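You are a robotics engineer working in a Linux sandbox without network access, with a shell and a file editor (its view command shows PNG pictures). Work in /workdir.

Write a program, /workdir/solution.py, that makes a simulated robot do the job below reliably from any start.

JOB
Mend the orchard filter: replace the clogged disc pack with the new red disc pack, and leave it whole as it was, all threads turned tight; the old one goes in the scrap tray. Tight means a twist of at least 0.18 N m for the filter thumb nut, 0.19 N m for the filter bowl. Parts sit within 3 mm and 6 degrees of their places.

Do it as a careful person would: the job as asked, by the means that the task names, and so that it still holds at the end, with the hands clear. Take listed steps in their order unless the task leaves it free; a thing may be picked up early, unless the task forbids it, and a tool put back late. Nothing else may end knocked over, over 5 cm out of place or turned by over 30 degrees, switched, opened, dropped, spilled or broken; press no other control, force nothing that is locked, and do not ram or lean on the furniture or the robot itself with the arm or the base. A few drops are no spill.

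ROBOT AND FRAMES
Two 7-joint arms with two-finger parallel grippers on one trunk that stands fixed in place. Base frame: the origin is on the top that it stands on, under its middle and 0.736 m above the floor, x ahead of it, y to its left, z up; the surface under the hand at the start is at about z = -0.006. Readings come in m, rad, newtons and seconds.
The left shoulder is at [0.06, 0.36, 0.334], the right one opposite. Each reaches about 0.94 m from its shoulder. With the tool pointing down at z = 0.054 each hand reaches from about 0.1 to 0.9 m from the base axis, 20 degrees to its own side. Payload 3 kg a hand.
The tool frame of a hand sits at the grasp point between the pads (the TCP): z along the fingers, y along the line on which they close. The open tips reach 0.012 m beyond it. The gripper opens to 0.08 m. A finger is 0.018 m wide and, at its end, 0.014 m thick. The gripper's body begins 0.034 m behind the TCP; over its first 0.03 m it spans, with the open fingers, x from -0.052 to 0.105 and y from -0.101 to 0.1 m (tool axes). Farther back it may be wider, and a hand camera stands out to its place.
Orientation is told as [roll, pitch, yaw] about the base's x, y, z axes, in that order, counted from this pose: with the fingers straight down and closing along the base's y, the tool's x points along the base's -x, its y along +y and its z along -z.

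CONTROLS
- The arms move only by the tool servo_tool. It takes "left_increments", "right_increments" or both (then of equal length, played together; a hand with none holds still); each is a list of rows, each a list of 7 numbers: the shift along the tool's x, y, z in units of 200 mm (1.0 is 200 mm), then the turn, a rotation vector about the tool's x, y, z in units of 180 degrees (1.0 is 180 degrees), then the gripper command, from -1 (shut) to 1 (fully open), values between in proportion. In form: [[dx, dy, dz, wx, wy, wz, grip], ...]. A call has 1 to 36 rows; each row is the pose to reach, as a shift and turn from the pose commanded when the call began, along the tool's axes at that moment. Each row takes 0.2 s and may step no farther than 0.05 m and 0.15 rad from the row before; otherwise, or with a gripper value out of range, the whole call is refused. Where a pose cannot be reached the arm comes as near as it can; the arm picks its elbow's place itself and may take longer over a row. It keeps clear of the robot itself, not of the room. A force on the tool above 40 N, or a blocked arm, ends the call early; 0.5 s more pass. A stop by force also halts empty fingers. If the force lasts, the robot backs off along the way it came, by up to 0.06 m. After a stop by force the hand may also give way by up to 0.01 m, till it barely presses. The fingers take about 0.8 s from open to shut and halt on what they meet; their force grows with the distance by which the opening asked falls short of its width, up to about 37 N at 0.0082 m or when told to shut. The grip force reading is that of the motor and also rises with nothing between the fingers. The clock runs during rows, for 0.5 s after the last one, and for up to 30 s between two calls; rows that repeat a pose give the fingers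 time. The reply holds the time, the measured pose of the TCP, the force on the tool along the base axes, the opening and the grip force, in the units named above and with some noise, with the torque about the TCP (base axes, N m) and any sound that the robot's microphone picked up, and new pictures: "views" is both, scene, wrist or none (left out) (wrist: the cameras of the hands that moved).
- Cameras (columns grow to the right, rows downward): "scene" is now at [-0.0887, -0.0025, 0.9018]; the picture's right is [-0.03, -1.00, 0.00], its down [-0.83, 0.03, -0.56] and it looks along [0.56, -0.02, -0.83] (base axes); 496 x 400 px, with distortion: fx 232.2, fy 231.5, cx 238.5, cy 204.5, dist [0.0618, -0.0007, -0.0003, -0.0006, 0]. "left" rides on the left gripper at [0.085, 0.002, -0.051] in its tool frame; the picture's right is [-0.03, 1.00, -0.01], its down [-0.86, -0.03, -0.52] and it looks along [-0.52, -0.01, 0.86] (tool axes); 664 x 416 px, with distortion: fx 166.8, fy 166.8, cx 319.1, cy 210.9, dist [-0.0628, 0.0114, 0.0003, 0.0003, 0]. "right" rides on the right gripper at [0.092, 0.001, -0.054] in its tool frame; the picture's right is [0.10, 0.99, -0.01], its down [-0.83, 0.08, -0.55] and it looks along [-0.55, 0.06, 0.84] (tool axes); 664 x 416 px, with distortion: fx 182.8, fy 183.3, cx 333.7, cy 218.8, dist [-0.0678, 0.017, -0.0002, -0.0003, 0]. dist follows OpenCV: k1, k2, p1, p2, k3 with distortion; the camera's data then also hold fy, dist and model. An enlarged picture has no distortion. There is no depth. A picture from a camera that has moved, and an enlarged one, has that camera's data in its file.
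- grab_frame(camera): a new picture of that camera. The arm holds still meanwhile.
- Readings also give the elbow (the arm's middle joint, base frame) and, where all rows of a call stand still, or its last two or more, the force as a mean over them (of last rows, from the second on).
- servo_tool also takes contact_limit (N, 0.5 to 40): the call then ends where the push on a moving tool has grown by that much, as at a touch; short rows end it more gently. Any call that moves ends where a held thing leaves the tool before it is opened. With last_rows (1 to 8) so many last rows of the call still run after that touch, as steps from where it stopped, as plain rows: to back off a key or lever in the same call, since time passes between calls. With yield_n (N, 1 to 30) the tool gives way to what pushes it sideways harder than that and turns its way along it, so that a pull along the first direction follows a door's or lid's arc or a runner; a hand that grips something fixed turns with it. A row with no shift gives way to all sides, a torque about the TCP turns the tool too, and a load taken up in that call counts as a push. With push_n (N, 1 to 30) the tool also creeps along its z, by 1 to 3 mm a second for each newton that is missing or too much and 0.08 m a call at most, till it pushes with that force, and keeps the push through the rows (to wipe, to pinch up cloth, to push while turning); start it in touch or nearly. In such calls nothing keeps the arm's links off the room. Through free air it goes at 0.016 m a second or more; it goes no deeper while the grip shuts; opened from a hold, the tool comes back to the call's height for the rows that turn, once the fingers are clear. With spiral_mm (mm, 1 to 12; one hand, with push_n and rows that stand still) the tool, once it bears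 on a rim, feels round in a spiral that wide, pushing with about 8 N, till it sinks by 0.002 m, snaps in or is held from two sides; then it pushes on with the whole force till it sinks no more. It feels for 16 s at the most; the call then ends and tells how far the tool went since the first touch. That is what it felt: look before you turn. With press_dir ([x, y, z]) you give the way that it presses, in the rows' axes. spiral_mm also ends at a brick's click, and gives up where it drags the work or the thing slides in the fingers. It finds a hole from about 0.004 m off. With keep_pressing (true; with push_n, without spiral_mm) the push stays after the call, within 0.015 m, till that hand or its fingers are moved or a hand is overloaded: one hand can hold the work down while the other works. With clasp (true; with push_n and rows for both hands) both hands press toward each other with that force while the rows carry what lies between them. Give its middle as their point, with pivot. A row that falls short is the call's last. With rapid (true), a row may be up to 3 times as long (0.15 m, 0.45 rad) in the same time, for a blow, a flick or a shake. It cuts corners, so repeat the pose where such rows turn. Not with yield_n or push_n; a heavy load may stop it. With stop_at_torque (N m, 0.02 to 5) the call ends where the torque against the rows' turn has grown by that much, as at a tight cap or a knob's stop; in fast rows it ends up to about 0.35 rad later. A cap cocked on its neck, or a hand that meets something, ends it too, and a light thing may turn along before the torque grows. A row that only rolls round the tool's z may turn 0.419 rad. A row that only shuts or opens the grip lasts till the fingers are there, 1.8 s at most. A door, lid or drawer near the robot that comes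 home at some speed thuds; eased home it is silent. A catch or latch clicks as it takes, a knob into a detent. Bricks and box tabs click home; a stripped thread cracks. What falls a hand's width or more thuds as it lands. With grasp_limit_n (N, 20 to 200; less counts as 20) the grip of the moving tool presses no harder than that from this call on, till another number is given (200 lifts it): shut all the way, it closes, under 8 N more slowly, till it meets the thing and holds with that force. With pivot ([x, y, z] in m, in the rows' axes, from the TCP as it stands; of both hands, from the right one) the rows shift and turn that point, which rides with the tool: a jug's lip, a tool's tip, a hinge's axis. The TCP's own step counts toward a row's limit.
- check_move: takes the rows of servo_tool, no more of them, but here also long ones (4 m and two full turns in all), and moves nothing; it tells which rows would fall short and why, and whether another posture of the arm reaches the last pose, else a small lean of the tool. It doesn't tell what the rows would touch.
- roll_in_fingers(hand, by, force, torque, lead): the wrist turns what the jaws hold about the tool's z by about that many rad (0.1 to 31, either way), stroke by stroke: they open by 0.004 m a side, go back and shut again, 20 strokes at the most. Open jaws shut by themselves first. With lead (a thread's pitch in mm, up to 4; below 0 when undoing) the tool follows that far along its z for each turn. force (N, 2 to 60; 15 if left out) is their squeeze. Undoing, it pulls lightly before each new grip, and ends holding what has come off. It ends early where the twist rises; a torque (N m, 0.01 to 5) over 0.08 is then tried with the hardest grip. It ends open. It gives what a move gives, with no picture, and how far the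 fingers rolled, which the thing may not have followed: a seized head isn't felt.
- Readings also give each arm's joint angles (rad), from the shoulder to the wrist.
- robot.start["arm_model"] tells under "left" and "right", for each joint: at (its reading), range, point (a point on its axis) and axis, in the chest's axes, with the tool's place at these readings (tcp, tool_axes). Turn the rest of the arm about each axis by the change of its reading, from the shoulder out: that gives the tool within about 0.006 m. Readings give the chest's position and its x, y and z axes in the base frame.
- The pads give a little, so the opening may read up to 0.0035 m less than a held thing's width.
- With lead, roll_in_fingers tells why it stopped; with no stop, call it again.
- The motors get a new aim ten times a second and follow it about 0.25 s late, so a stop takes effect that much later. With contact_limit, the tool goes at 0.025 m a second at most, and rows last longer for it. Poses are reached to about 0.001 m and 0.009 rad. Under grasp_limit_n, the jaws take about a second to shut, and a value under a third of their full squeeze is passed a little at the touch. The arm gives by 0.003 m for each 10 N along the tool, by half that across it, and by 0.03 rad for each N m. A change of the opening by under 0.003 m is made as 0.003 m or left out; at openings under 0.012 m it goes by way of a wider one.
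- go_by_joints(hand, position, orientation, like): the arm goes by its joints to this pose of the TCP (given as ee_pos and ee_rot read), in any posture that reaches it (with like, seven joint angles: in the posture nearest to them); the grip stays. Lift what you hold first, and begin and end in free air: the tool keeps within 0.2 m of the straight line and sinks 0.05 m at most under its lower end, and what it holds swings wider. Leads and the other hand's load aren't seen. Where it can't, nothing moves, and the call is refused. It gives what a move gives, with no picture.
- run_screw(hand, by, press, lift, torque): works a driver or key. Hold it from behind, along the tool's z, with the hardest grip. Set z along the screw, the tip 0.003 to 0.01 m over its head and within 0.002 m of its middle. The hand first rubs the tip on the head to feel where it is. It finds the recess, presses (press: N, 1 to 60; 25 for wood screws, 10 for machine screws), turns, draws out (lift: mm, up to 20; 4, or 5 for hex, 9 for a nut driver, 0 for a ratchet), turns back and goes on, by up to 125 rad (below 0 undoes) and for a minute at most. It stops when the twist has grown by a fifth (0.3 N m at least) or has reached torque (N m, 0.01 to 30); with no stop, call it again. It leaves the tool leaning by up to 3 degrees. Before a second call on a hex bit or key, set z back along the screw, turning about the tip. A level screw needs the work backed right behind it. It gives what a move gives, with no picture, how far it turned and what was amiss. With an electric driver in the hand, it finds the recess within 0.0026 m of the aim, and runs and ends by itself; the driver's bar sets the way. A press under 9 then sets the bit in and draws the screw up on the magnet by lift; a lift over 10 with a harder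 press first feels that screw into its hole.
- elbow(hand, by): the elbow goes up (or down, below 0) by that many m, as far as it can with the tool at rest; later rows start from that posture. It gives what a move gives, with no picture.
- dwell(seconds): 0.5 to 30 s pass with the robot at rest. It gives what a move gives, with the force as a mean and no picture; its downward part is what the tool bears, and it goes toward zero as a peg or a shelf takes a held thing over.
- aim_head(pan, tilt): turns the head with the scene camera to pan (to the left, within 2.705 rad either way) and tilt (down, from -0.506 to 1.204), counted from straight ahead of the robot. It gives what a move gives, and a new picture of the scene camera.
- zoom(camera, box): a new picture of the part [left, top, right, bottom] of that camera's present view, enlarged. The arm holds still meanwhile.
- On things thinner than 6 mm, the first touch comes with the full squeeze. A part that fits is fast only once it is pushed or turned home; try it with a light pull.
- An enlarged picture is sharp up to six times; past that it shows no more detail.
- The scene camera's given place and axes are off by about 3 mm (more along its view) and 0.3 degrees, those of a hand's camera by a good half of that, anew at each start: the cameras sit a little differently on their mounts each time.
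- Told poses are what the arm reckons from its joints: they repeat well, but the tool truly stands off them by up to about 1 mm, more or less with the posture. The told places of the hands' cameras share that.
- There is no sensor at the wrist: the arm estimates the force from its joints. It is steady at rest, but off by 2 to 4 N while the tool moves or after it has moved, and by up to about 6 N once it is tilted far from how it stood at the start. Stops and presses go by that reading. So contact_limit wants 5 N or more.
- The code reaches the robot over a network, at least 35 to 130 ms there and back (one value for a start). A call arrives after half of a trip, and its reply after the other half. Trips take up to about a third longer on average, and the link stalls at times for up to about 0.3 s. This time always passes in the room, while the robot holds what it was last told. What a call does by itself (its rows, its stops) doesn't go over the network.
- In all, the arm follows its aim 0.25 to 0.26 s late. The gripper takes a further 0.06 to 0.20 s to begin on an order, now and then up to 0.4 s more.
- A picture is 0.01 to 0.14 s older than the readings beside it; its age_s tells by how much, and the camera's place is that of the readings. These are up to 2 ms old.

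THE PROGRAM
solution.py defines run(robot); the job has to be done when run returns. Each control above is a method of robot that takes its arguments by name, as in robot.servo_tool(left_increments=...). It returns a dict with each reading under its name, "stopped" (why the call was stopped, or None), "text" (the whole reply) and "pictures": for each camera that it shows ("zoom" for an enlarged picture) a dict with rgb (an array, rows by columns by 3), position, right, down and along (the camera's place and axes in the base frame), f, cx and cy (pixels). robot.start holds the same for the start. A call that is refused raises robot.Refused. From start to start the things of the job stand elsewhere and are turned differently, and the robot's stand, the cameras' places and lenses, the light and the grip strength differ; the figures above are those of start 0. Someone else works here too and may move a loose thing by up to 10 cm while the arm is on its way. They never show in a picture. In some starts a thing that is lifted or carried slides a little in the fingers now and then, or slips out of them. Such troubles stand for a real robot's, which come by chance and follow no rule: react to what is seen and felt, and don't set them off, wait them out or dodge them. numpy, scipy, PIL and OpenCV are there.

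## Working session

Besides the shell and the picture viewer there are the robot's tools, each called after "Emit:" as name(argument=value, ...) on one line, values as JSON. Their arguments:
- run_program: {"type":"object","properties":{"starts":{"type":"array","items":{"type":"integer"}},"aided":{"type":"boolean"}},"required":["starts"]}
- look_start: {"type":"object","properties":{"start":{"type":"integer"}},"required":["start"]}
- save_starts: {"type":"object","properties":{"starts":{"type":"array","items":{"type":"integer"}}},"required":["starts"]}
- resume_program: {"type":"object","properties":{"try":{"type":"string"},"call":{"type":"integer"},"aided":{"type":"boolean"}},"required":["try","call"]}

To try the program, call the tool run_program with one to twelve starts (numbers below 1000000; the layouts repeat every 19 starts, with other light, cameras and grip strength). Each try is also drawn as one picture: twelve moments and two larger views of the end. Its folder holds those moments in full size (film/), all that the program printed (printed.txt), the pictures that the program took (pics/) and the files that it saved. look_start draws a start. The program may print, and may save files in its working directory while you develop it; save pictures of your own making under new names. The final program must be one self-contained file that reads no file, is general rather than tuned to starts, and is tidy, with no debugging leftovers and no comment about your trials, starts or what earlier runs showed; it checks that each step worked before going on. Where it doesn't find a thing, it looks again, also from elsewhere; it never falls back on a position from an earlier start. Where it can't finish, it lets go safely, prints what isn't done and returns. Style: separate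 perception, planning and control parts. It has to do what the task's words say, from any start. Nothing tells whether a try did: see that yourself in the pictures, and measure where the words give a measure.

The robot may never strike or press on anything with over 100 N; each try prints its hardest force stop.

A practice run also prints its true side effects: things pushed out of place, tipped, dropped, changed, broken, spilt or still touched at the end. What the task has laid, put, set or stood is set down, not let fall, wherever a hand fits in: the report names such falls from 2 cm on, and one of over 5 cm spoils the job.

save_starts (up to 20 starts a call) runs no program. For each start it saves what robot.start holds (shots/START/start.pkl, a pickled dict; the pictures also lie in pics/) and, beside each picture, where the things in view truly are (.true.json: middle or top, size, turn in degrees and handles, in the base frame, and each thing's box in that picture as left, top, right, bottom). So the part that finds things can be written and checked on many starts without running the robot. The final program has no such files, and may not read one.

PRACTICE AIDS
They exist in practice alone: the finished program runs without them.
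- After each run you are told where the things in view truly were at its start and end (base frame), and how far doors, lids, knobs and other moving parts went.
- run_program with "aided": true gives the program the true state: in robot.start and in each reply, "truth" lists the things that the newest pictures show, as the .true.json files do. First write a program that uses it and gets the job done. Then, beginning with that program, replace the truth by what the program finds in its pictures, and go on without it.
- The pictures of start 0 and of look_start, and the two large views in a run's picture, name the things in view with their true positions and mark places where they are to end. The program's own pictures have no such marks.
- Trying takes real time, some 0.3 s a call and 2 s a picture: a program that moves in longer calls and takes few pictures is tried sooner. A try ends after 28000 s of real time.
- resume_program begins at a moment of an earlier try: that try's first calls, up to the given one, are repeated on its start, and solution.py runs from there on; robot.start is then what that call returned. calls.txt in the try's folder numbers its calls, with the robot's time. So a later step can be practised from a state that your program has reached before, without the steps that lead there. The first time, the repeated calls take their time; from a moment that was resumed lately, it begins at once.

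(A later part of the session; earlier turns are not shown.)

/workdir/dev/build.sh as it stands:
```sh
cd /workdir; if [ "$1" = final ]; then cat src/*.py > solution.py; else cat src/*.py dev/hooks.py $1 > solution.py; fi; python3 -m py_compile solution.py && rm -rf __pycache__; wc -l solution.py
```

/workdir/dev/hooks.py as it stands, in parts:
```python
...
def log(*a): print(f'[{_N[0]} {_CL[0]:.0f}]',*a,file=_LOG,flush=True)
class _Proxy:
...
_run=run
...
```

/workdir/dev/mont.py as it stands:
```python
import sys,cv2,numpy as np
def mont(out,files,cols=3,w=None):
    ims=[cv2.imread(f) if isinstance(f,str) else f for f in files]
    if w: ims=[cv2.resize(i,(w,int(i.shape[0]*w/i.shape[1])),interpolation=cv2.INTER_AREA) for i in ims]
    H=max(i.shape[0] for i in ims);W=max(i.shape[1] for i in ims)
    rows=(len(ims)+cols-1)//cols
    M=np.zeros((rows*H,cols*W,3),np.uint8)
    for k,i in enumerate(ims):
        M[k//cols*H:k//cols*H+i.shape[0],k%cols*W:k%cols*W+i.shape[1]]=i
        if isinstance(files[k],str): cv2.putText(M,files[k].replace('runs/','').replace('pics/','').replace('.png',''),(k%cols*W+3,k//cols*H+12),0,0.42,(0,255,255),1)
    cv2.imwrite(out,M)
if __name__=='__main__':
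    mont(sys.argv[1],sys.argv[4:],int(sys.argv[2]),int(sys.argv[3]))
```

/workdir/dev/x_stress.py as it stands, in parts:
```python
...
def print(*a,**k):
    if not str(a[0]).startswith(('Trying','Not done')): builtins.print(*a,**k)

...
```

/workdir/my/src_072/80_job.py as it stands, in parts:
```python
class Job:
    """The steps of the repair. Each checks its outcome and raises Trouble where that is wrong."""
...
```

Emit:
run_program(starts=[2012,2013,2014,2015,2016,2017,2018,2019,2020,2021,2022,2023])

```text
start 2012: the program ran to its end; ended at 861 s after 579 calls; force stops 0; side effects: none; picture: runs/073_start2012/film.png
truly, at the start (base frame, m): filter head middle [0.437, -0.033, 0.068], turned 99.0 degrees; red disc pack middle [0.582, -0.209, 0.006], turned 114.0 degrees; yellow disc pack middle [0.437, -0.033, 0.091], turned 99.0 degrees; blue disc pack middle [0.437, -0.033, 0.113], turned 99.0 degrees; filter collar middle [0.437, -0.033, 0.129], turned 99.0 degrees; filter thumb nut middle [0.437, -0.033, 0.142], turned 99.0 degrees; filter bowl middle [0.437, -0.033, 0.116], turned 99.0 degrees; clogged disc pack middle [0.437, -0.033, 0.069], turned 99.0 degrees; filter scrap top [0.427, 0.191, -0.006], turned 117.0 degrees; filter spares board middle [0.507, -0.268, -0.001], turned 92.0 degrees
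truly, at the end (base frame, m): filter head middle [0.437, -0.033, 0.068], turned 99.0 degrees; red disc pack middle [0.437, -0.033, 0.069], turned -146.0 degrees; yellow disc pack middle [0.437, -0.033, 0.091], turned 72.0 degrees; blue disc pack middle [0.437, -0.033, 0.113], turned 138.0 degrees; filter collar middle [0.437, -0.033, 0.129], turned 129.0 degrees; filter thumb nut middle [0.437, -0.033, 0.142], turned 107.0 degrees; filter bowl middle [0.437, -0.033, 0.116], turned -37.0 degrees; clogged disc pack middle [0.439, 0.174, 0.005], turned 108.0 degrees; filter scrap top [0.427, 0.191, -0.006], turned 117.0 degrees; orange t-shirt middle [0.308, -0.6, 0.028], its own corners (two of the hem, then the upper outer ends) [[0.374, -0.583, -0.002], [0.32, -0.599, -0.002], [0.254, -0.515, -0.003], [0.38, -0.662, -0.003]], the middle of its top edge [0.206, -0.613, -0.002], 21% lying open; small wash basket middle [0.303, -0.591, 0.023], turned 103.0 degrees
The filter is mended, and the clogged pack is in the tray.

start 2013: the program ran to its end; ended at 951 s after 634 calls; force stops 0; side effects: none; picture: runs/073_start2013/film.png
truly, at the start (base frame, m): filter head middle [0.521, -0.073, 0.075], turned 100.0 degrees; red disc pack middle [0.561, -0.29, 0.015], turned 100.0 degrees; yellow disc pack middle [0.521, -0.073, 0.097], turned 100.0 degrees; blue disc pack middle [0.521, -0.073, 0.119], turned 100.0 degrees; filter collar middle [0.521, -0.073, 0.135], turned 100.0 degrees; filter thumb nut middle [0.521, -0.073, 0.149], turned -132.0 degrees; filter bowl middle [0.521, -0.073, 0.123], turned 170.0 degrees; clogged disc pack middle [0.521, -0.073, 0.075], turned 100.0 degrees; filter scrap top [0.394, 0.211, 0.0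], turned 115.0 degrees; filter spares board middle [0.511, -0.312, 0.005], turned 46.0 degrees; scrap tray middle [0.394, 0.211, 0.011], turned 115.0 degrees
truly, at the end (base frame, m): filter head middle [0.521, -0.073, 0.075], turned 100.0 degrees; red disc pack middle [0.522, -0.073, 0.075], turned -128.0 degrees; yellow disc pack middle [0.522, -0.073, 0.097], turned 85.0 degrees; blue disc pack middle [0.522, -0.073, 0.119], turned -122.0 degrees; filter collar middle [0.522, -0.073, 0.135], turned -49.0 degrees; filter thumb nut middle [0.521, -0.073, 0.148], turned 139.0 degrees; filter bowl middle [0.521, -0.073, 0.122], turned 134.0 degrees; clogged disc pack middle [0.383, 0.206, 0.011], turned -165.0 degrees; filter scrap top [0.394, 0.211, 0.0], turned 115.0 degrees; orange t-shirt middle [0.295, -0.566, 0.034], its own corners (two of the hem, then the upper outer ends) [[0.36, -0.548, 0.004], [0.307, -0.565, 0.004], [0.24, -0.482, 0.003], [0.368, -0.627, 0.003]], the middle of its top edge [0.193, -0.58, 0.004], 21% lying open; small wash basket middle [0.289, -0.557, 0.029], turned 104.0 degrees
Trying again, since a part slipped out of the fingers.
The filter is mended, and the clogged pack is in the tray.

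start 2014: the program ran to its end; ended at 912 s after 597 calls; force stops 0; side effects: none; picture: runs/073_start2014/film.png
truly, at the start (base frame, m): filter head middle [0.483, -0.097, 0.073], turned 63.0 degrees; red disc pack middle [0.483, -0.333, 0.013], turned 76.0 degrees; yellow disc pack middle [0.483, -0.097, 0.095], turned 63.0 degrees; blue disc pack middle [0.483, -0.097, 0.117], turned 63.0 degrees; filter collar middle [0.483, -0.097, 0.133], turned 63.0 degrees; filter thumb nut middle [0.483, -0.097, 0.149], turned 52.0 degrees; filter bowl middle [0.483, -0.097, 0.12], turned 63.0 degrees; clogged disc pack middle [0.483, -0.097, 0.073], turned 63.0 degrees; filter scrap top [0.532, 0.11, -0.002], turned 92.0 degrees; scrap tray middle [0.532, 0.11, 0.009], turned 92.0 degrees; filter spares board middle [0.538, -0.293, 0.003], turned 39.0 degrees
truly, at the end (base frame, m): filter head middle [0.483, -0.097, 0.073], turned 63.0 degrees; red disc pack middle [0.483, -0.097, 0.073], turned 121.0 degrees; yellow disc pack middle [0.483, -0.097, 0.095], turned 62.0 degrees; blue disc pack middle [0.483, -0.098, 0.117], turned 162.0 degrees; filter collar middle [0.482, -0.097, 0.133], turned 87.0 degrees; filter thumb nut middle [0.483, -0.097, 0.146], turned 27.0 degrees; filter bowl middle [0.483, -0.097, 0.12], turned 50.0 degrees; clogged disc pack middle [0.523, 0.11, 0.009], turned 138.0 degrees; filter scrap top [0.532, 0.11, -0.002], turned 92.0 degrees; orange t-shirt middle [0.201, -0.621, 0.03], its own corners (two of the hem, then the upper outer ends) [[0.271, -0.623, 0.002], [0.213, -0.622, 0.002], [0.174, -0.524, 0.001], [0.254, -0.712, 0.001]], the middle of its top edge [0.097, -0.603, 0.002], 22% lying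 open
Trying again, since a part slipped out of the fingers.
Trying again, since a part slipped out of the fingers.
The filter is mended, and the clogged pack is in the tray.

start 2015: the program ran to its end; ended at 2323 s after 942 calls; force stops 0; side effects: none; picture: runs/073_start2015/film.png
truly, at the start (base frame, m): filter head middle [0.49, -0.037, 0.078], turned 129.0 degrees; red disc pack middle [0.525, -0.292, 0.018], turned 100.0 degrees; yellow disc pack middle [0.49, -0.037, 0.1], turned 129.0 degrees; blue disc pack middle [0.49, -0.037, 0.122], turned 129.0 degrees; filter collar middle [0.49, -0.037, 0.138], turned 129.0 degrees; filter thumb nut middle [0.49, -0.037, 0.153], turned -101.0 degrees; filter bowl middle [0.49, -0.037, 0.127], turned -21.0 degrees; clogged disc pack middle [0.49, -0.037, 0.078], turned 129.0 degrees; filter scrap top [0.405, 0.178, 0.003], turned 92.0 degrees; scrap tray middle [0.405, 0.178, 0.014], turned 92.0 degrees; filter spares board middle [0.536, -0.327, 0.008], turned 107.0 degrees
truly, at the end (base frame, m): filter head middle [0.49, -0.037, 0.078], turned 129.0 degrees; red disc pack middle [0.49, -0.037, 0.078], turned -114.0 degrees; yellow disc pack middle [0.49, -0.037, 0.1], turned 143.0 degrees; blue disc pack middle [0.49, -0.037, 0.122], turned 23.0 degrees; filter collar middle [0.49, -0.037, 0.138], turned -75.0 degrees; filter thumb nut middle [0.49, -0.037, 0.151], turned 156.0 degrees; filter bowl middle [0.654, -0.484, 0.028], turned 103.0 degrees; clogged disc pack middle [0.417, 0.179, 0.014], turned 9.0 degrees; filter scrap top [0.405, 0.178, 0.003], turned 92.0 degrees; orange t-shirt middle [0.308, -0.594, 0.037], its own corners (two of the hem, then the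 upper outer ends) [[0.373, -0.578, 0.007], [0.319, -0.594, 0.007], [0.255, -0.509, 0.006], [0.378, -0.657, 0.006]], the middle of its top edge [0.205, -0.606, 0.007], 21% lying open; small wash basket middle [0.302, -0.586, 0.032], turned 103.0 degrees
Trying again, since a part slipped out of the fingers.
Trying again, since a part slipped out of the fingers.
Trying again, since a part slipped out of the fingers.
Trying again, since the bowl had to be slid into the open.
Trying again, since the bowl had to be slid into the open.
Trying again, since the bowl had to be slid into the open.
Trying again, since the bowl had to be slid into the open.
Trying again, since the fingers missed the bowl.
Trying again, since the fingers missed the bowl.
Trying again, since the fingers missed the bowl.
Trying again, since the bowl is not to be found within reach.
Trying again, since the bowl is not to be found within reach.
Trying again, since the bowl is not to be found within reach.
Could not fit the bowl, since the bowl is not to be found within reach.
Not done: the bowl is not on the filter.

start 2016: the program ran to its end; ended at 928 s after 634 calls; force stops 0; side effects: none; picture: runs/073_start2016/film.png
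truly, at the start (base frame, m): filter head middle [0.519, -0.046, 0.077], turned 117.0 degrees; red disc pack middle [0.526, -0.272, 0.016], turned 106.0 degrees; yellow disc pack middle [0.519, -0.046, 0.1], turned 117.0 degrees; blue disc pack middle [0.519, -0.046, 0.122], turned 117.0 degrees; filter collar middle [0.519, -0.046, 0.138], turned 117.0 degrees; filter thumb nut middle [0.519, -0.046, 0.15], turned 117.0 degrees; filter bowl middle [0.519, -0.046, 0.125], turned -150.0 degrees; clogged disc pack middle [0.519, -0.046, 0.078], turned 117.0 degrees; filter scrap top [0.485, 0.227, 0.003], turned 108.0 degrees; scrap tray middle [0.485, 0.227, 0.014], turned 108.0 degrees
truly, at the end (base frame, m): filter head middle [0.519, -0.046, 0.077], turned 117.0 degrees; red disc pack middle [0.519, -0.046, 0.078], turned -125.0 degrees; yellow disc pack middle [0.518, -0.046, 0.1], turned 109.0 degrees; blue disc pack middle [0.519, -0.047, 0.122], turned 111.0 degrees; filter collar middle [0.519, -0.046, 0.137], turned -154.0 degrees; filter thumb nut middle [0.519, -0.046, 0.15], turned -36.0 degrees; filter bowl middle [0.519, -0.046, 0.124], turned 76.0 degrees; clogged disc pack middle [0.475, 0.224, 0.014], turned 177.0 degrees; filter scrap top [0.485, 0.227, 0.003], turned 108.0 degrees; orange t-shirt middle [0.275, -0.551, 0.035], its own corners (two of the hem, then the upper outer ends) [[0.344, -0.541, 0.006], [0.287, -0.551, 0.006], [0.231, -0.46, 0.006], [0.342, -0.626, 0.006]], the middle of its top edge [0.17, -0.551, 0.006], 22% lying open; small wash basket middle [0.277, -0.546, 0.032], turned 97.0 degrees
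Trying again, since a part slipped out of the fingers.
The filter is mended, and the clogged pack is in the tray.

start 2017: the program ran to its end; ended at 895 s after 587 calls; force stops 0; side effects: none; picture: runs/073_start2017/film.png
truly, at the start (base frame, m): filter head middle [0.317, -0.025, 0.07], turned 134.0 degrees; red disc pack middle [0.471, -0.183, 0.003], turned 134.0 degrees; blue disc pack middle [0.317, -0.025, 0.115], turned 134.0 degrees; filter collar middle [0.317, -0.025, 0.131], turned 134.0 degrees; filter thumb nut middle [0.317, -0.025, 0.145], turned -74.0 degrees; filter bowl middle [0.317, -0.025, 0.117], turned 134.0 degrees; clogged disc pack middle [0.317, -0.025, 0.071], turned 134.0 degrees; filter scrap top [0.177, 0.25, -0.004], turned 125.0 degrees; filter spares board middle [0.556, -0.139, 0.001], turned 148.0 degrees
truly, at the end (base frame, m): filter head middle [0.317, -0.025, 0.07], turned 134.0 degrees; red disc pack middle [0.317, -0.025, 0.071], turned -166.0 degrees; yellow disc pack middle [0.317, -0.025, 0.093], turned 150.0 degrees; blue disc pack middle [0.318, -0.025, 0.115], turned -21.0 degrees; filter collar middle [0.317, -0.026, 0.131], turned 99.0 degrees; filter thumb nut middle [0.317, -0.025, 0.144], turned -44.0 degrees; filter bowl middle [0.317, -0.025, 0.117], turned 105.0 degrees; clogged disc pack middle [0.195, 0.242, 0.007], turned 36.0 degrees; filter scrap top [0.177, 0.25, -0.004], turned 125.0 degrees; orange t-shirt middle [0.522, -0.522, 0.029], its own corners (two of the hem, then the upper outer ends) [[0.567, -0.472, -0.001], [0.531, -0.516, -0.001], [0.43, -0.481, -0.001], [0.616, -0.535, -0.001]], the middle of its top edge [0.443, -0.59, 0.0], 21% lying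 open; small wash basket middle [0.512, -0.518, 0.025], turned 137.0 degrees
The filter is mended, and the clogged pack is in the tray.

start 2018: the program ran to its end; ended at 897 s after 593 calls; force stops 0; side effects: none; picture: runs/073_start2018/film.png
truly, at the start (base frame, m): filter head middle [0.592, -0.045, 0.071], turned 101.0 degrees; red disc pack middle [0.506, -0.27, 0.01], turned 92.0 degrees; yellow disc pack middle [0.592, -0.045, 0.094], turned 101.0 degrees; blue disc pack middle [0.592, -0.045, 0.116], turned 101.0 degrees; filter collar middle [0.592, -0.045, 0.132], turned 101.0 degrees; filter thumb nut middle [0.592, -0.045, 0.146], turned -54.0 degrees; filter bowl middle [0.592, -0.045, 0.119], turned 101.0 degrees; clogged disc pack middle [0.592, -0.045, 0.072], turned 101.0 degrees; filter scrap top [0.461, 0.184, -0.003], turned 111.0 degrees; scrap tray middle [0.461, 0.184, 0.008], turned 111.0 degrees; filter spares board middle [0.587, -0.242, 0.002], turned 144.0 degrees
truly, at the end (base frame, m): filter head middle [0.592, -0.046, 0.071], turned 101.0 degrees; red disc pack middle [0.592, -0.046, 0.072], turned -93.0 degrees; yellow disc pack middle [0.591, -0.045, 0.094], turned 106.0 degrees; blue disc pack middle [0.592, -0.045, 0.116], turned 102.0 degrees; filter collar middle [0.592, -0.046, 0.132], turned 96.0 degrees; filter thumb nut middle [0.592, -0.046, 0.145], turned -150.0 degrees; filter bowl middle [0.592, -0.046, 0.119], turned -127.0 degrees; clogged disc pack middle [0.456, 0.179, 0.008], turned -179.0 degrees; filter scrap top [0.461, 0.184, -0.003], turned 111.0 degrees; orange t-shirt middle [0.299, -0.586, 0.031], its own corners (two of the hem, then the upper outer ends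) [[0.365, -0.571, 0.001], [0.311, -0.586, 0.001], [0.247, -0.5, 0.0], [0.369, -0.65, 0.0]], the middle of its top edge [0.196, -0.597, 0.001], 21% lying open; small wash basket middle [0.294, -0.577, 0.026], turned 102.0 degrees
Trying again, since a part slipped out of the fingers.
The filter is mended, and the clogged pack is in the tray.

start 2019: the program ran to its end; ended at 817 s after 530 calls; force stops 0; side effects: none; picture: runs/073_start2019/film.png
truly, at the start (base frame, m): filter head middle [0.564, -0.106, 0.076], turned 100.0 degrees; red disc pack middle [0.602, -0.323, 0.017], turned 100.0 degrees; yellow disc pack middle [0.564, -0.106, 0.099], turned 100.0 degrees; blue disc pack middle [0.564, -0.106, 0.121], turned 100.0 degrees; filter collar middle [0.564, -0.106, 0.137], turned 100.0 degrees; filter thumb nut middle [0.564, -0.106, 0.152], turned -41.0 degrees; filter bowl middle [0.564, -0.106, 0.126], turned 84.0 degrees; clogged disc pack middle [0.564, -0.106, 0.077], turned 100.0 degrees; filter scrap top [0.489, 0.185, 0.002], turned 99.0 degrees; scrap tray middle [0.489, 0.185, 0.013], turned 99.0 degrees; orchard filter leaflet middle [0.239, -0.102, 0.13], turned 106.0 degrees; filter spares board middle [0.58, -0.386, 0.007], turned 72.0 degrees
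truly, at the end (base frame, m): filter head middle [0.564, -0.106, 0.076], turned 100.0 degrees; red disc pack middle [0.564, -0.106, 0.077], turned 110.0 degrees; yellow disc pack middle [0.564, -0.106, 0.099], turned 90.0 degrees; blue disc pack middle [0.564, -0.107, 0.121], turned -160.0 degrees; filter collar middle [0.564, -0.106, 0.137], turned -165.0 degrees; filter thumb nut middle [0.564, -0.106, 0.15], turned 59.0 degrees; filter bowl middle [0.564, -0.106, 0.123], turned 61.0 degrees; clogged disc pack middle [0.474, 0.184, 0.013], turned 165.0 degrees; filter scrap top [0.489, 0.185, 0.002], turned 99.0 degrees; orange t-shirt middle [0.306, -0.606, 0.035], its own corners (two of the hem, then the upper outer ends) [[0.372, -0.593, 0.005], [0.318, -0.606, 0.005], [0.257, -0.518, 0.005], [0.373, -0.672, 0.005]], the middle of its top edge [0.203, -0.613, 0.006], 21% lying open; small wash basket middle [0.301, -0.597, 0.031], turned 100.0 degrees
The filter is mended, and the clogged pack is in the tray.

start 2020: the program ran to its end; ended at 2783 s after 792 calls; force stops 0; side effects: none; picture: runs/073_start2020/film.png
truly, at the start (base frame, m): filter head middle [0.401, -0.093, 0.071], turned 106.0 degrees; red disc pack middle [0.557, -0.252, 0.004], turned 118.0 degrees; yellow disc pack middle [0.401, -0.093, 0.094], turned 106.0 degrees; blue disc pack middle [0.401, -0.093, 0.116], turned 106.0 degrees; filter collar middle [0.401, -0.093, 0.132], turned 106.0 degrees; filter thumb nut middle [0.401, -0.093, 0.146], turned 104.0 degrees; filter bowl middle [0.401, -0.093, 0.119], turned 106.0 degrees; clogged disc pack middle [0.401, -0.093, 0.072], turned 106.0 degrees; filter scrap top [0.395, 0.149, -0.003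], turned 103.0 degrees; filter spares board middle [0.508, -0.336, 0.002], turned 122.0 degrees; orchard filter leaflet middle [0.202, -0.079, 0.126], turned 103.0 degrees
truly, at the end (base frame, m): filter head middle [0.416, -0.085, 0.071], turned 126.0 degrees; red disc pack middle [0.557, -0.252, 0.004], turned 118.0 degrees; yellow disc pack middle [0.416, -0.085, 0.094], turned 126.0 degrees; blue disc pack middle [0.416, -0.086, 0.116], turned 131.0 degrees; filter collar middle [0.416, -0.086, 0.132], turned 126.0 degrees; filter thumb nut middle [0.416, -0.085, 0.146], turned 124.0 degrees; filter bowl middle [0.416, -0.085, 0.128], turned -115.0 degrees; clogged disc pack middle [0.416, -0.085, 0.072], turned 126.0 degrees; filter scrap top [0.395, 0.149, -0.003], turned 103.0 degrees; orange t-shirt middle [0.286, -0.603, 0.031], its own corners (two of the hem, then the upper outer ends) [[0.351, -0.588, 0.001], [0.297, -0.603, 0.001], [0.234, -0.517, 0.0], [0.355, -0.667, 0.0]], the middle of its top edge [0.182, -0.613, 0.001], 21% lying open; small wash basket middle [0.28, -0.594, 0.026], turned 102.0 degrees
Trying again, since a part slipped out of the fingers.
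Trying again, since the bowl is no longer in the fingers.
Trying again, since the bowl is not to be found within reach.
Trying again, since the bowl is not to be found within reach.
Trying again, since the bowl is not to be found within reach.
Trying again, since the bowl is not to be found within reach.
Trying again, since the bowl is not to be found within reach.
Trying again, since the bowl is not to be found within reach.
Trying again, since the bowl is not to be found within reach.
Trying again, since the bowl is not to be found within reach.
Trying again, since the bowl is not to be found within reach.
Could not take the bowl off, since the bowl is not to be found within reach.
Not done: the clogged pack is not in the tray.
Not done: the red disc pack is not on the filter.
Not done: the bowl is not on the filter.

start 2021: the program ran to its end; ended at 898 s after 545 calls; force stops 0; side effects: none; picture: runs/073_start2021/film.png
truly, at the start (base frame, m): filter head middle [0.501, -0.052, 0.07], turned 102.0 degrees; red disc pack middle [0.545, -0.268, 0.01], turned 102.0 degrees; yellow disc pack middle [0.501, -0.052, 0.092], turned 102.0 degrees; blue disc pack middle [0.501, -0.052, 0.114], turned 102.0 degrees; filter collar middle [0.501, -0.052, 0.13], turned 102.0 degrees; filter thumb nut middle [0.501, -0.052, 0.143], turned 102.0 degrees; filter bowl middle [0.501, -0.052, 0.117], turned 102.0 degrees; clogged disc pack middle [0.501, -0.052, 0.07], turned 102.0 degrees; filter scrap top [0.499, 0.159, -0.005], turned 89.0 degrees; scrap tray middle [0.499, 0.159, 0.006], turned 89.0 degrees; filter spares board middle [0.493, -0.28, 0.0], turned 108.0 degrees
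truly, at the end (base frame, m): filter head middle [0.501, -0.052, 0.07], turned 102.0 degrees; red disc pack middle [0.501, -0.052, 0.07], turned -131.0 degrees; yellow disc pack middle [0.501, -0.052, 0.092], turned 108.0 degrees; blue disc pack middle [0.5, -0.052, 0.114], turned 127.0 degrees; filter collar middle [0.501, -0.052, 0.13], turned -99.0 degrees; filter thumb nut middle [0.501, -0.052, 0.143], turned 28.0 degrees; filter bowl middle [0.501, -0.052, 0.117], turned -172.0 degrees; clogged disc pack middle [0.491, 0.157, 0.006], turned 167.0 degrees; filter scrap top [0.499, 0.159, -0.005], turned 89.0 degrees; orange t-shirt middle [0.277, -0.586, 0.029], its own corners (two of the hem, then the upper outer ends) [[0.343, -0.577, -0.001], [0.288, -0.587, -0.001], [0.232, -0.496, -0.002], [0.34, -0.656, -0.002]], the middle of its top edge [0.173, -0.588, -0.001], 21% lying open; small wash basket middle [0.272, -0.577, 0.024], turned 97.0 degrees
Trying again, since a part slipped out of the fingers.
The filter is mended, and the clogged pack is in the tray.

start 2022: the program ran to its end; ended at 882 s after 544 calls; force stops 0; side effects: none; picture: runs/073_start2022/film.png
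truly, at the start (base frame, m): filter head middle [0.477, -0.162, 0.069], turned 67.0 degrees; red disc pack middle [0.5, -0.391, 0.007], turned 79.0 degrees; yellow disc pack middle [0.477, -0.162, 0.092], turned 67.0 degrees; blue disc pack middle [0.477, -0.162, 0.114], turned 67.0 degrees; filter collar middle [0.477, -0.162, 0.13], turned 67.0 degrees; filter thumb nut middle [0.477, -0.162, 0.142], turned 67.0 degrees; filter bowl middle [0.477, -0.162, 0.119], turned -12.0 degrees; clogged disc pack middle [0.477, -0.162, 0.07], turned 67.0 degrees; filter scrap top [0.507, 0.128, -0.005], turned 90.0 degrees; scrap tray middle [0.507, 0.128, 0.006], turned 90.0 degrees
truly, at the end (base frame, m): filter head middle [0.477, -0.162, 0.069], turned 67.0 degrees; red disc pack middle [0.477, -0.161, 0.07], turned 128.0 degrees; yellow disc pack middle [0.477, -0.161, 0.092], turned 63.0 degrees; blue disc pack middle [0.476, -0.161, 0.114], turned -145.0 degrees; filter collar middle [0.477, -0.161, 0.129], turned -153.0 degrees; filter thumb nut middle [0.477, -0.162, 0.142], turned 128.0 degrees; filter bowl middle [0.477, -0.162, 0.116], turned 71.0 degrees; clogged disc pack middle [0.499, 0.129, 0.006], turned 157.0 degrees; filter scrap top [0.507, 0.128, -0.005], turned 90.0 degrees; orange t-shirt middle [0.229, -0.593, 0.028], its own corners (two of the hem, then the upper outer ends) [[0.296, -0.59, -0.002], [0.24, -0.595, -0.002], [0.194, -0.498, -0.002], [0.285, -0.669, -0.002]], the middle of its top edge [0.126, -0.584, -0.002], 21% lying open; small wash basket middle [0.225, -0.583, 0.024], turned 91.0 degrees
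The filter is mended, and the clogged pack is in the tray.

start 2023: the program ran to its end; ended at 902 s after 568 calls; force stops 0; side effects: none; picture: runs/073_start2023/film.png
truly, at the start (base frame, m): filter head middle [0.472, 0.09, 0.078], turned 157.0 degrees; red disc pack middle [0.607, -0.072, 0.019], turned 152.0 degrees; yellow disc pack middle [0.472, 0.09, 0.101], turned 157.0 degrees; blue disc pack middle [0.472, 0.09, 0.123], turned 157.0 degrees; filter collar middle [0.472, 0.09, 0.139], turned 157.0 degrees; filter thumb nut middle [0.472, 0.09, 0.152], turned -74.0 degrees; filter bowl middle [0.472, 0.09, 0.127], turned -43.0 degrees; clogged disc pack middle [0.472, 0.09, 0.079], turned 157.0 degrees; filter scrap top [0.193, 0.159, 0.004], turned 131.0 degrees
truly, at the end (base frame, m): filter head middle [0.472, 0.09, 0.078], turned 157.0 degrees; red disc pack middle [0.472, 0.091, 0.079], turned 147.0 degrees; yellow disc pack middle [0.472, 0.091, 0.101], turned 127.0 degrees; blue disc pack middle [0.472, 0.09, 0.123], turned 167.0 degrees; filter collar middle [0.472, 0.09, 0.139], turned 151.0 degrees; filter thumb nut middle [0.472, 0.09, 0.152], turned 129.0 degrees; filter bowl middle [0.472, 0.09, 0.125], turned 165.0 degrees; clogged disc pack middle [0.2, 0.167, 0.015], turned 67.0 degrees; filter scrap top [0.193, 0.159, 0.004], turned 131.0 degrees; orange t-shirt middle [0.602, -0.489, 0.037], its own corners (two of the hem, then the upper outer ends) [[0.641, -0.434, 0.007], [0.611, -0.481, 0.007], [0.506, -0.461, 0.007], [0.697, -0.49, 0.007]], the middle of its top edge [0.533, -0.567, 0.008], 21% lying open
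Trying again, since a part slipped out of the fingers.
The filter is mended, and the clogged pack is in the tray.
```

```bash
cd /workdir && cat > dev/x_quick.py <<'E'

_S={}
_rec=Job.recover
def _rec2(s,t):
    _S['lost']=_S.get('lost',0)+1 if 'not to be found' in str(t) else 0
    if _S['lost']>=2: raise ValueError('gave up')
    _rec(s,t)
Job.recover=_rec2
def run(robot):
    try: _run(_Proxy(robot))
    except Exception: log(traceback.format_exc()); print('END',traceback.format_exc()[-60:])
E
sh dev/build.sh dev/x_quick.py
```

```text
1956 solution.py
```

Emit:
run_program(starts=[2015,2020], aided=true)

```text
start 2015: the program ran to its end; ended at 891 s after 543 calls; force stops 0; side effects: none; picture: runs/074_start2015/film.png
truly, at the start (base frame, m): filter head middle [0.49, -0.037, 0.078], turned 129.0 degrees; red disc pack middle [0.525, -0.292, 0.018], turned 100.0 degrees; yellow disc pack middle [0.49, -0.037, 0.1], turned 129.0 degrees; blue disc pack middle [0.49, -0.037, 0.122], turned 129.0 degrees; filter collar middle [0.49, -0.037, 0.138], turned 129.0 degrees; filter thumb nut middle [0.49, -0.037, 0.153], turned -101.0 degrees; filter bowl middle [0.49, -0.037, 0.127], turned -21.0 degrees; clogged disc pack middle [0.49, -0.037, 0.078], turned 129.0 degrees; filter scrap top [0.405, 0.178, 0.003], turned 92.0 degrees; scrap tray middle [0.405, 0.178, 0.014], turned 92.0 degrees; filter spares board middle [0.536, -0.327, 0.008], turned 107.0 degrees
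truly, at the end (base frame, m): filter head middle [0.49, -0.037, 0.078], turned 129.0 degrees; red disc pack middle [0.49, -0.037, 0.078], turned -114.0 degrees; yellow disc pack middle [0.49, -0.037, 0.1], turned 128.0 degrees; blue disc pack middle [0.49, -0.037, 0.122], turned 29.0 degrees; filter collar middle [0.491, -0.037, 0.138], turned -166.0 degrees; filter thumb nut middle [0.49, -0.037, 0.151], turned 150.0 degrees; filter bowl middle [0.49, -0.037, 0.125], turned 148.0 degrees; clogged disc pack middle [0.418, 0.179, 0.014], turned 9.0 degrees; filter scrap top [0.405, 0.178, 0.003], turned 92.0 degrees; orange t-shirt middle [0.308, -0.594, 0.037], its own corners (two of the hem, then the upper outer ends) [[0.373, -0.578, 0.007], [0.319, -0.594, 0.007], [0.255, -0.509, 0.006], [0.378, -0.657, 0.006]], the middle of its top edge [0.205, -0.606, 0.007], 21% lying open; small wash basket middle [0.302, -0.586, 0.032], turned 103.0 degrees
The filter is mended, and the clogged pack is in the tray.

start 2020: the program ran to its end; ended at 886 s after 568 calls; force stops 0; side effects: none; picture: runs/074_start2020/film.png
truly, at the start (base frame, m): filter head middle [0.401, -0.093, 0.071], turned 106.0 degrees; red disc pack middle [0.557, -0.252, 0.004], turned 118.0 degrees; yellow disc pack middle [0.401, -0.093, 0.094], turned 106.0 degrees; blue disc pack middle [0.401, -0.093, 0.116], turned 106.0 degrees; filter collar middle [0.401, -0.093, 0.132], turned 106.0 degrees; filter thumb nut middle [0.401, -0.093, 0.146], turned 104.0 degrees; filter bowl middle [0.401, -0.093, 0.119], turned 106.0 degrees; clogged disc pack middle [0.401, -0.093, 0.072], turned 106.0 degrees; filter scrap top [0.395, 0.149, -0.003], turned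 103.0 degrees; filter spares board middle [0.508, -0.336, 0.002], turned 122.0 degrees; orchard filter leaflet middle [0.202, -0.079, 0.126], turned 103.0 degrees
truly, at the end (base frame, m): filter head middle [0.401, -0.094, 0.071], turned 106.0 degrees; red disc pack middle [0.401, -0.093, 0.072], turned -37.0 degrees; yellow disc pack middle [0.402, -0.094, 0.094], turned 91.0 degrees; blue disc pack middle [0.402, -0.094, 0.116], turned -149.0 degrees; filter collar middle [0.402, -0.094, 0.132], turned -84.0 degrees; filter thumb nut middle [0.401, -0.094, 0.145], turned -114.0 degrees; filter bowl middle [0.401, -0.094, 0.119], turned 154.0 degrees; clogged disc pack middle [0.408, 0.15, 0.008], turned 31.0 degrees; filter scrap top [0.395, 0.149, -0.003], turned 103.0 degrees; orange t-shirt middle [0.286, -0.603, 0.031], its own corners (two of the hem, then the upper outer ends) [[0.351, -0.588, 0.001], [0.297, -0.603, 0.001], [0.234, -0.517, 0.0], [0.355, -0.667, 0.0]], the middle of its top edge [0.182, -0.613, 0.001], 21% lying open; small wash basket middle [0.28, -0.594, 0.026], turned 102.0 degrees
The filter is mended, and the clogged pack is in the tray.
```

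```bash
cd /workdir && ls runs/073_start2020/pics/*.png | head -14 | xargs -n1 basename | tr '\n' ' '; echo; sed -n '40,80p' runs/073_start2020/calls.txt | tr '\n' ';' | cut -c1-1400; echo; python3 dev/mont.py my/m.png 4 330 $(ls runs/073_start2020/pics/*zoom*.png | sed -n '5,16p')
```

```text
000_left.png 000_right.png 000_scene.png 009_zoom.png 015_zoom.png 021_zoom.png 025_zoom.png 032_zoom.png 074_zoom.png 080_zoom.png 099_zoom.png 107_zoom.png 114_zoom.png 120_zoom.png 
40 78.1 s servo_tool;41 81.5 s servo_tool;42 82.6 s servo_tool;43 83.4 s servo_tool;44 84.4 s servo_tool;45 87.7 s servo_tool;46 88.7 s servo_tool;47 92.1 s servo_tool;48 93.3 s servo_tool;49 95.0 s servo_tool;50 96.0 s servo_tool;51 97.2 s servo_tool;52 98.4 s servo_tool;53 98.6 s check_move;54 103.6 s servo_tool;55 106.8 s servo_tool;56 107.5 s servo_tool;57 107.6 s zoom;58 108.6 s servo_tool;59 108.7 s check_move;60 110.0 s servo_tool;61 110.8 s servo_tool;62 110.8 s zoom;63 111.8 s servo_tool;64 116.8 s servo_tool;65 118.2 s servo_tool;66 119.4 s servo_tool;67 122.2 s servo_tool;68 123.2 s servo_tool;69 124.0 s servo_tool;70 125.0 s servo_tool;71 128.3 s servo_tool;72 130.0 s servo_tool;73 133.4 s servo_tool;74 134.6 s servo_tool;75 139.4 s servo_tool;76 140.2 s servo_tool;77 140.3 s zoom;78 142.0 s servo_tool;79 143.0 s servo_tool;80 143.1 s check_move;
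```

View /workdir/my/m.png

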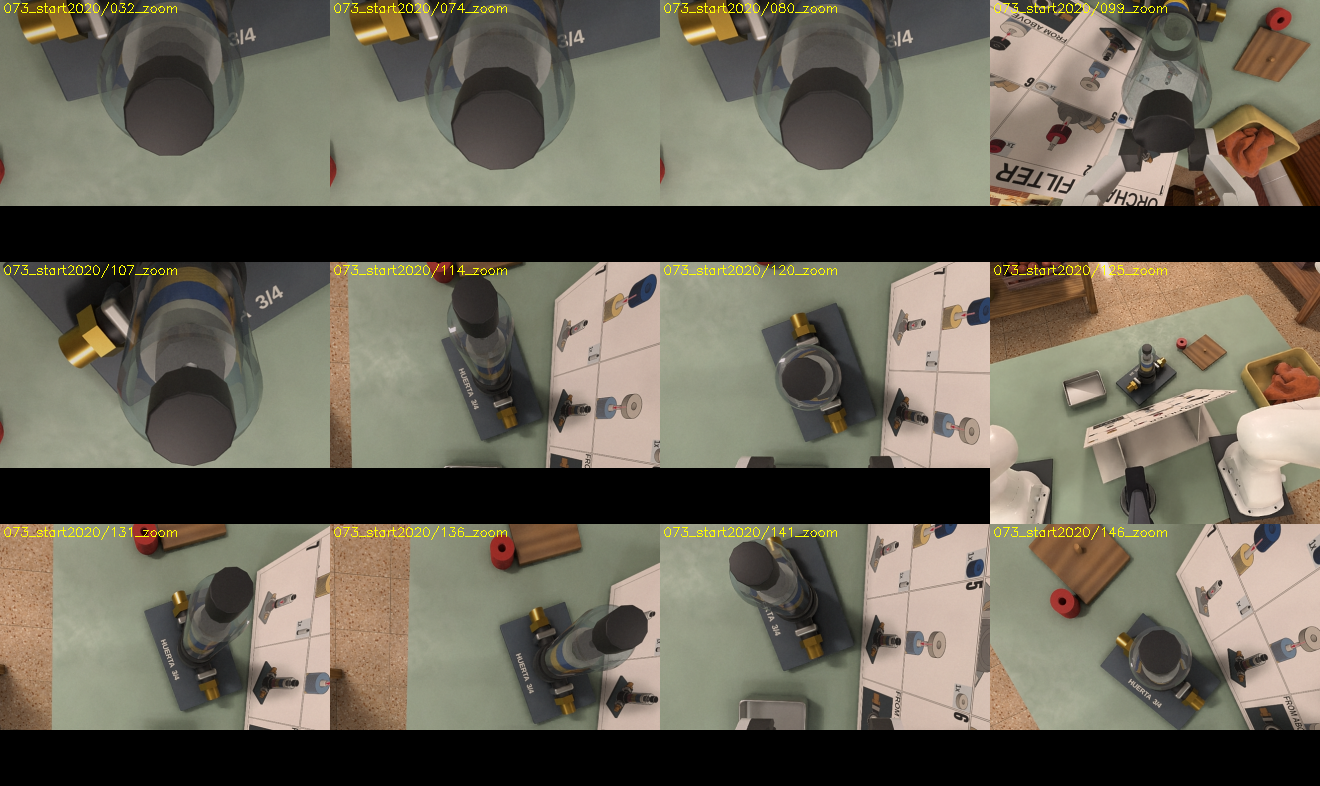

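```bash
cd /workdir && cat > solution.py <<'E'
def run(robot):
    s=robot.start
    print({k:s[k] for k in ('right_ee_pos','right_wrist_force','right_grip_width','stopped')})
    robot.grab_frame(camera='scene')
E
```

```text
(no output)
```

Emit:
resume_program(try="073_start2020", call=75, aided=true)

```text
start 2020: the program ran to its end; ended at 140 s after 1 calls; force stops 0; side effects: filter bowl is still touched; picture: runs/075_start2020/film.png
truly, at the start (base frame, m): filter head middle [0.401, -0.093, 0.071], turned 106.0 degrees; red disc pack middle [0.557, -0.252, 0.004], turned 118.0 degrees; yellow disc pack middle [0.401, -0.093, 0.094], turned 106.0 degrees; blue disc pack middle [0.401, -0.093, 0.116], turned 106.0 degrees; filter collar middle [0.401, -0.093, 0.132], turned 106.0 degrees; filter thumb nut middle [0.401, -0.093, 0.146], turned 104.0 degrees; filter bowl middle [0.401, -0.093, 0.119], turned 106.0 degrees; clogged disc pack middle [0.401, -0.093, 0.072], turned 106.0 degrees; filter scrap top [0.395, 0.149, -0.003], turned 103.0 degrees; filter spares board middle [0.508, -0.336, 0.002], turned 122.0 degrees; orchard filter leaflet middle [0.202, -0.079, 0.126], turned 103.0 degrees
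truly, at the end (base frame, m): filter head middle [0.416, -0.085, 0.071], turned 126.0 degrees; red disc pack middle [0.557, -0.252, 0.004], turned 118.0 degrees; yellow disc pack middle [0.416, -0.085, 0.094], turned 126.0 degrees; blue disc pack middle [0.416, -0.085, 0.116], turned 127.0 degrees; filter collar middle [0.415, -0.085, 0.132], turned 126.0 degrees; filter thumb nut middle [0.416, -0.085, 0.146], turned 124.0 degrees; filter bowl middle [0.413, -0.082, 0.232], turned -170.0 degrees; clogged disc pack middle [0.416, -0.085, 0.072], turned 126.0 degrees; filter scrap top [0.395, 0.149, -0.003], turned 103.0 degrees; orchard filter leaflet middle [0.202, -0.079, 0.126], turned 103.0 degrees; scrap tray middle [0.395, 0.149, 0.008], turned 103.0 degrees; filter spares board middle [0.508, -0.336, 0.002], turned 122.0 degrees
{'right_ee_pos': [0.4015, -0.0929, 0.3006], 'right_wrist_force': [-2.9, 0.4, -2.0], 'right_grip_width': 0.0268, 'stopped': None}
```

View /workdir/runs/073_start2020/pics/099_zoom.png

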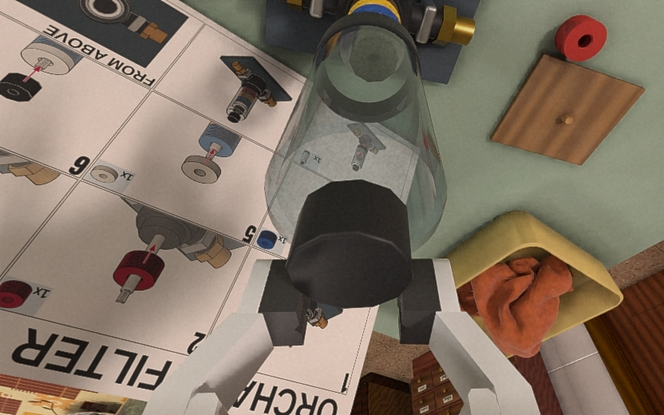

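Emit:
resume_program(try="073_start2020", call=67, aided=true)

```text
start 2020: the program ran to its end; ended at 122 s after 1 calls; force stops 0; side effects: filter bowl is still touched; picture: runs/076_start2020/film.png
truly, at the start (base frame, m): filter head middle [0.401, -0.093, 0.071], turned 106.0 degrees; red disc pack middle [0.557, -0.252, 0.004], turned 118.0 degrees; yellow disc pack middle [0.401, -0.093, 0.094], turned 106.0 degrees; blue disc pack middle [0.401, -0.093, 0.116], turned 106.0 degrees; filter collar middle [0.401, -0.093, 0.132], turned 106.0 degrees; filter thumb nut middle [0.401, -0.093, 0.146], turned 104.0 degrees; filter bowl middle [0.401, -0.093, 0.119], turned 106.0 degrees; clogged disc pack middle [0.401, -0.093, 0.072], turned 106.0 degrees; filter scrap top [0.395, 0.149, -0.003], turned 103.0 degrees; filter spares board middle [0.508, -0.336, 0.002], turned 122.0 degrees; orchard filter leaflet middle [0.202, -0.079, 0.126], turned 103.0 degrees
truly, at the end (base frame, m): filter head middle [0.4, -0.094, 0.071], turned 107.0 degrees; red disc pack middle [0.557, -0.252, 0.004], turned 118.0 degrees; yellow disc pack middle [0.4, -0.094, 0.094], turned 107.0 degrees; blue disc pack middle [0.4, -0.094, 0.116], turned 107.0 degrees; filter collar middle [0.4, -0.094, 0.132], turned 107.0 degrees; filter thumb nut middle [0.4, -0.094, 0.146], turned 105.0 degrees; filter bowl middle [0.4, -0.094, 0.128], turned 172.0 degrees; clogged disc pack middle [0.4, -0.094, 0.072], turned 107.0 degrees; filter scrap top [0.395, 0.149, -0.003], turned 103.0 degrees; orchard filter leaflet middle [0.202, -0.079, 0.126], turned 103.0 degrees; scrap tray middle [0.395, 0.149, 0.008], turned 103.0 degrees; filter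 spares board middle [0.508, -0.336, 0.002], turned 122.0 degrees
{'right_ee_pos': [0.4013, -0.0931, 0.1958], 'right_wrist_force': [-2.2, 3.1, -0.5], 'right_grip_width': 0.0312, 'stopped': None}
```

Emit:
resume_program(try="073_start2020", call=71, aided=true)

```text
start 2020: the program ran to its end; ended at 128 s after 1 calls; force stops 0; side effects: none; picture: runs/077_start2020/film.png
truly, at the start (base frame, m): filter head middle [0.401, -0.093, 0.071], turned 106.0 degrees; red disc pack middle [0.557, -0.252, 0.004], turned 118.0 degrees; yellow disc pack middle [0.401, -0.093, 0.094], turned 106.0 degrees; blue disc pack middle [0.401, -0.093, 0.116], turned 106.0 degrees; filter collar middle [0.401, -0.093, 0.132], turned 106.0 degrees; filter thumb nut middle [0.401, -0.093, 0.146], turned 104.0 degrees; filter bowl middle [0.401, -0.093, 0.119], turned 106.0 degrees; clogged disc pack middle [0.401, -0.093, 0.072], turned 106.0 degrees; filter scrap top [0.395, 0.149, -0.003], turned 103.0 degrees; filter spares board middle [0.508, -0.336, 0.002], turned 122.0 degrees; orchard filter leaflet middle [0.202, -0.079, 0.126], turned 103.0 degrees
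truly, at the end (base frame, m): filter head middle [0.4, -0.094, 0.071], turned 107.0 degrees; red disc pack middle [0.557, -0.252, 0.004], turned 118.0 degrees; yellow disc pack middle [0.4, -0.094, 0.094], turned 107.0 degrees; blue disc pack middle [0.4, -0.094, 0.116], turned 107.0 degrees; filter collar middle [0.4, -0.094, 0.132], turned 107.0 degrees; filter thumb nut middle [0.4, -0.094, 0.146], turned 105.0 degrees; filter bowl middle [0.4, -0.094, 0.128], turned 172.0 degrees; clogged disc pack middle [0.4, -0.094, 0.072], turned 107.0 degrees; filter scrap top [0.395, 0.149, -0.003], turned 103.0 degrees; orchard filter leaflet middle [0.202, -0.079, 0.126], turned 103.0 degrees; scrap tray middle [0.395, 0.149, 0.008], turned 103.0 degrees; filter spares board middle [0.508, -0.336, 0.002], turned 122.0 degrees
{'right_ee_pos': [0.4018, -0.0932, 0.1958], 'right_wrist_force': [-1.0, -1.0, -0.8], 'right_grip_width': 0.042, 'stopped': None}
```

Emit:
resume_program(try="073_start2020", call=74, aided=true)

```text
start 2020: the program ran to its end; ended at 135 s after 1 calls; force stops 0; side effects: filter bowl is still touched; picture: runs/078_start2020/film.png
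truly, at the start (base frame, m): filter head middle [0.401, -0.093, 0.071], turned 106.0 degrees; red disc pack middle [0.557, -0.252, 0.004], turned 118.0 degrees; yellow disc pack middle [0.401, -0.093, 0.094], turned 106.0 degrees; blue disc pack middle [0.401, -0.093, 0.116], turned 106.0 degrees; filter collar middle [0.401, -0.093, 0.132], turned 106.0 degrees; filter thumb nut middle [0.401, -0.093, 0.146], turned 104.0 degrees; filter bowl middle [0.401, -0.093, 0.119], turned 106.0 degrees; clogged disc pack middle [0.401, -0.093, 0.072], turned 106.0 degrees; filter scrap top [0.395, 0.149, -0.003], turned 103.0 degrees; filter spares board middle [0.508, -0.336, 0.002], turned 122.0 degrees; orchard filter leaflet middle [0.202, -0.079, 0.126], turned 103.0 degrees
truly, at the end (base frame, m): filter head middle [0.416, -0.085, 0.071], turned 126.0 degrees; red disc pack middle [0.557, -0.252, 0.004], turned 118.0 degrees; yellow disc pack middle [0.416, -0.085, 0.094], turned 126.0 degrees; blue disc pack middle [0.416, -0.085, 0.116], turned 127.0 degrees; filter collar middle [0.415, -0.085, 0.132], turned 126.0 degrees; filter thumb nut middle [0.416, -0.085, 0.146], turned 124.0 degrees; filter bowl middle [0.413, -0.082, 0.137], turned -170.0 degrees; clogged disc pack middle [0.416, -0.085, 0.072], turned 126.0 degrees; filter scrap top [0.395, 0.149, -0.003], turned 103.0 degrees; orchard filter leaflet middle [0.202, -0.079, 0.126], turned 103.0 degrees; scrap tray middle [0.395, 0.149, 0.008], turned 103.0 degrees; filter spares board middle [0.508, -0.336, 0.002], turned 122.0 degrees
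{'right_ee_pos': [0.4015, -0.0932, 0.2059], 'right_wrist_force': [-2.1, -0.1, -3.8], 'right_grip_width': 0.0268, 'stopped': None}
```

```bash
cd /workdir && ls runs/073_start2015/pics/*zoom*.png | wc -l; grep -n zoom runs/073_start2015/calls.txt | awk -F'[: ]' '{printf "%d:%s ", NR, $2}' | cut -c400-1100; python3 dev/mont.py my/m.png 6 250 $(ls runs/073_start2015/pics/*zoom*.png | sort -V | sed -n '76,105p')
```

```text
152
487 61:498 62:502 63:506 64:510 65:520 66:524 67:534 68:538 69:542 70:546 71:556 72:560 73:570 74:574 75:578 76:582 77:586 78:590 79:594 80:604 81:609 82:625 83:629 84:633 85:637 86:641 87:645 88:649 89:660 90:664 91:668 92:672 93:676 94:680 95:684 96:687 97:691 98:695 99:700 100:704 101:708 102:712 103:716 104:720 105:724 106:728 107:733 108:742 109:747 110:751 111:755 112:759 113:763 114:769 115:773 116:777 117:781 118:785 119:789 120:793 121:797 122:801 123:810 124:815 125:819 126:823 127:827 128:831 129:837 130:841 131:845 132:849 133:853 134:857 135:861 136:865 137:869 138:878 139:883 140:887 141:891 142:895 143:899 144:905 145:909 146:913 147:917 148:921 149:925 150:929 151:933 152:937 
```

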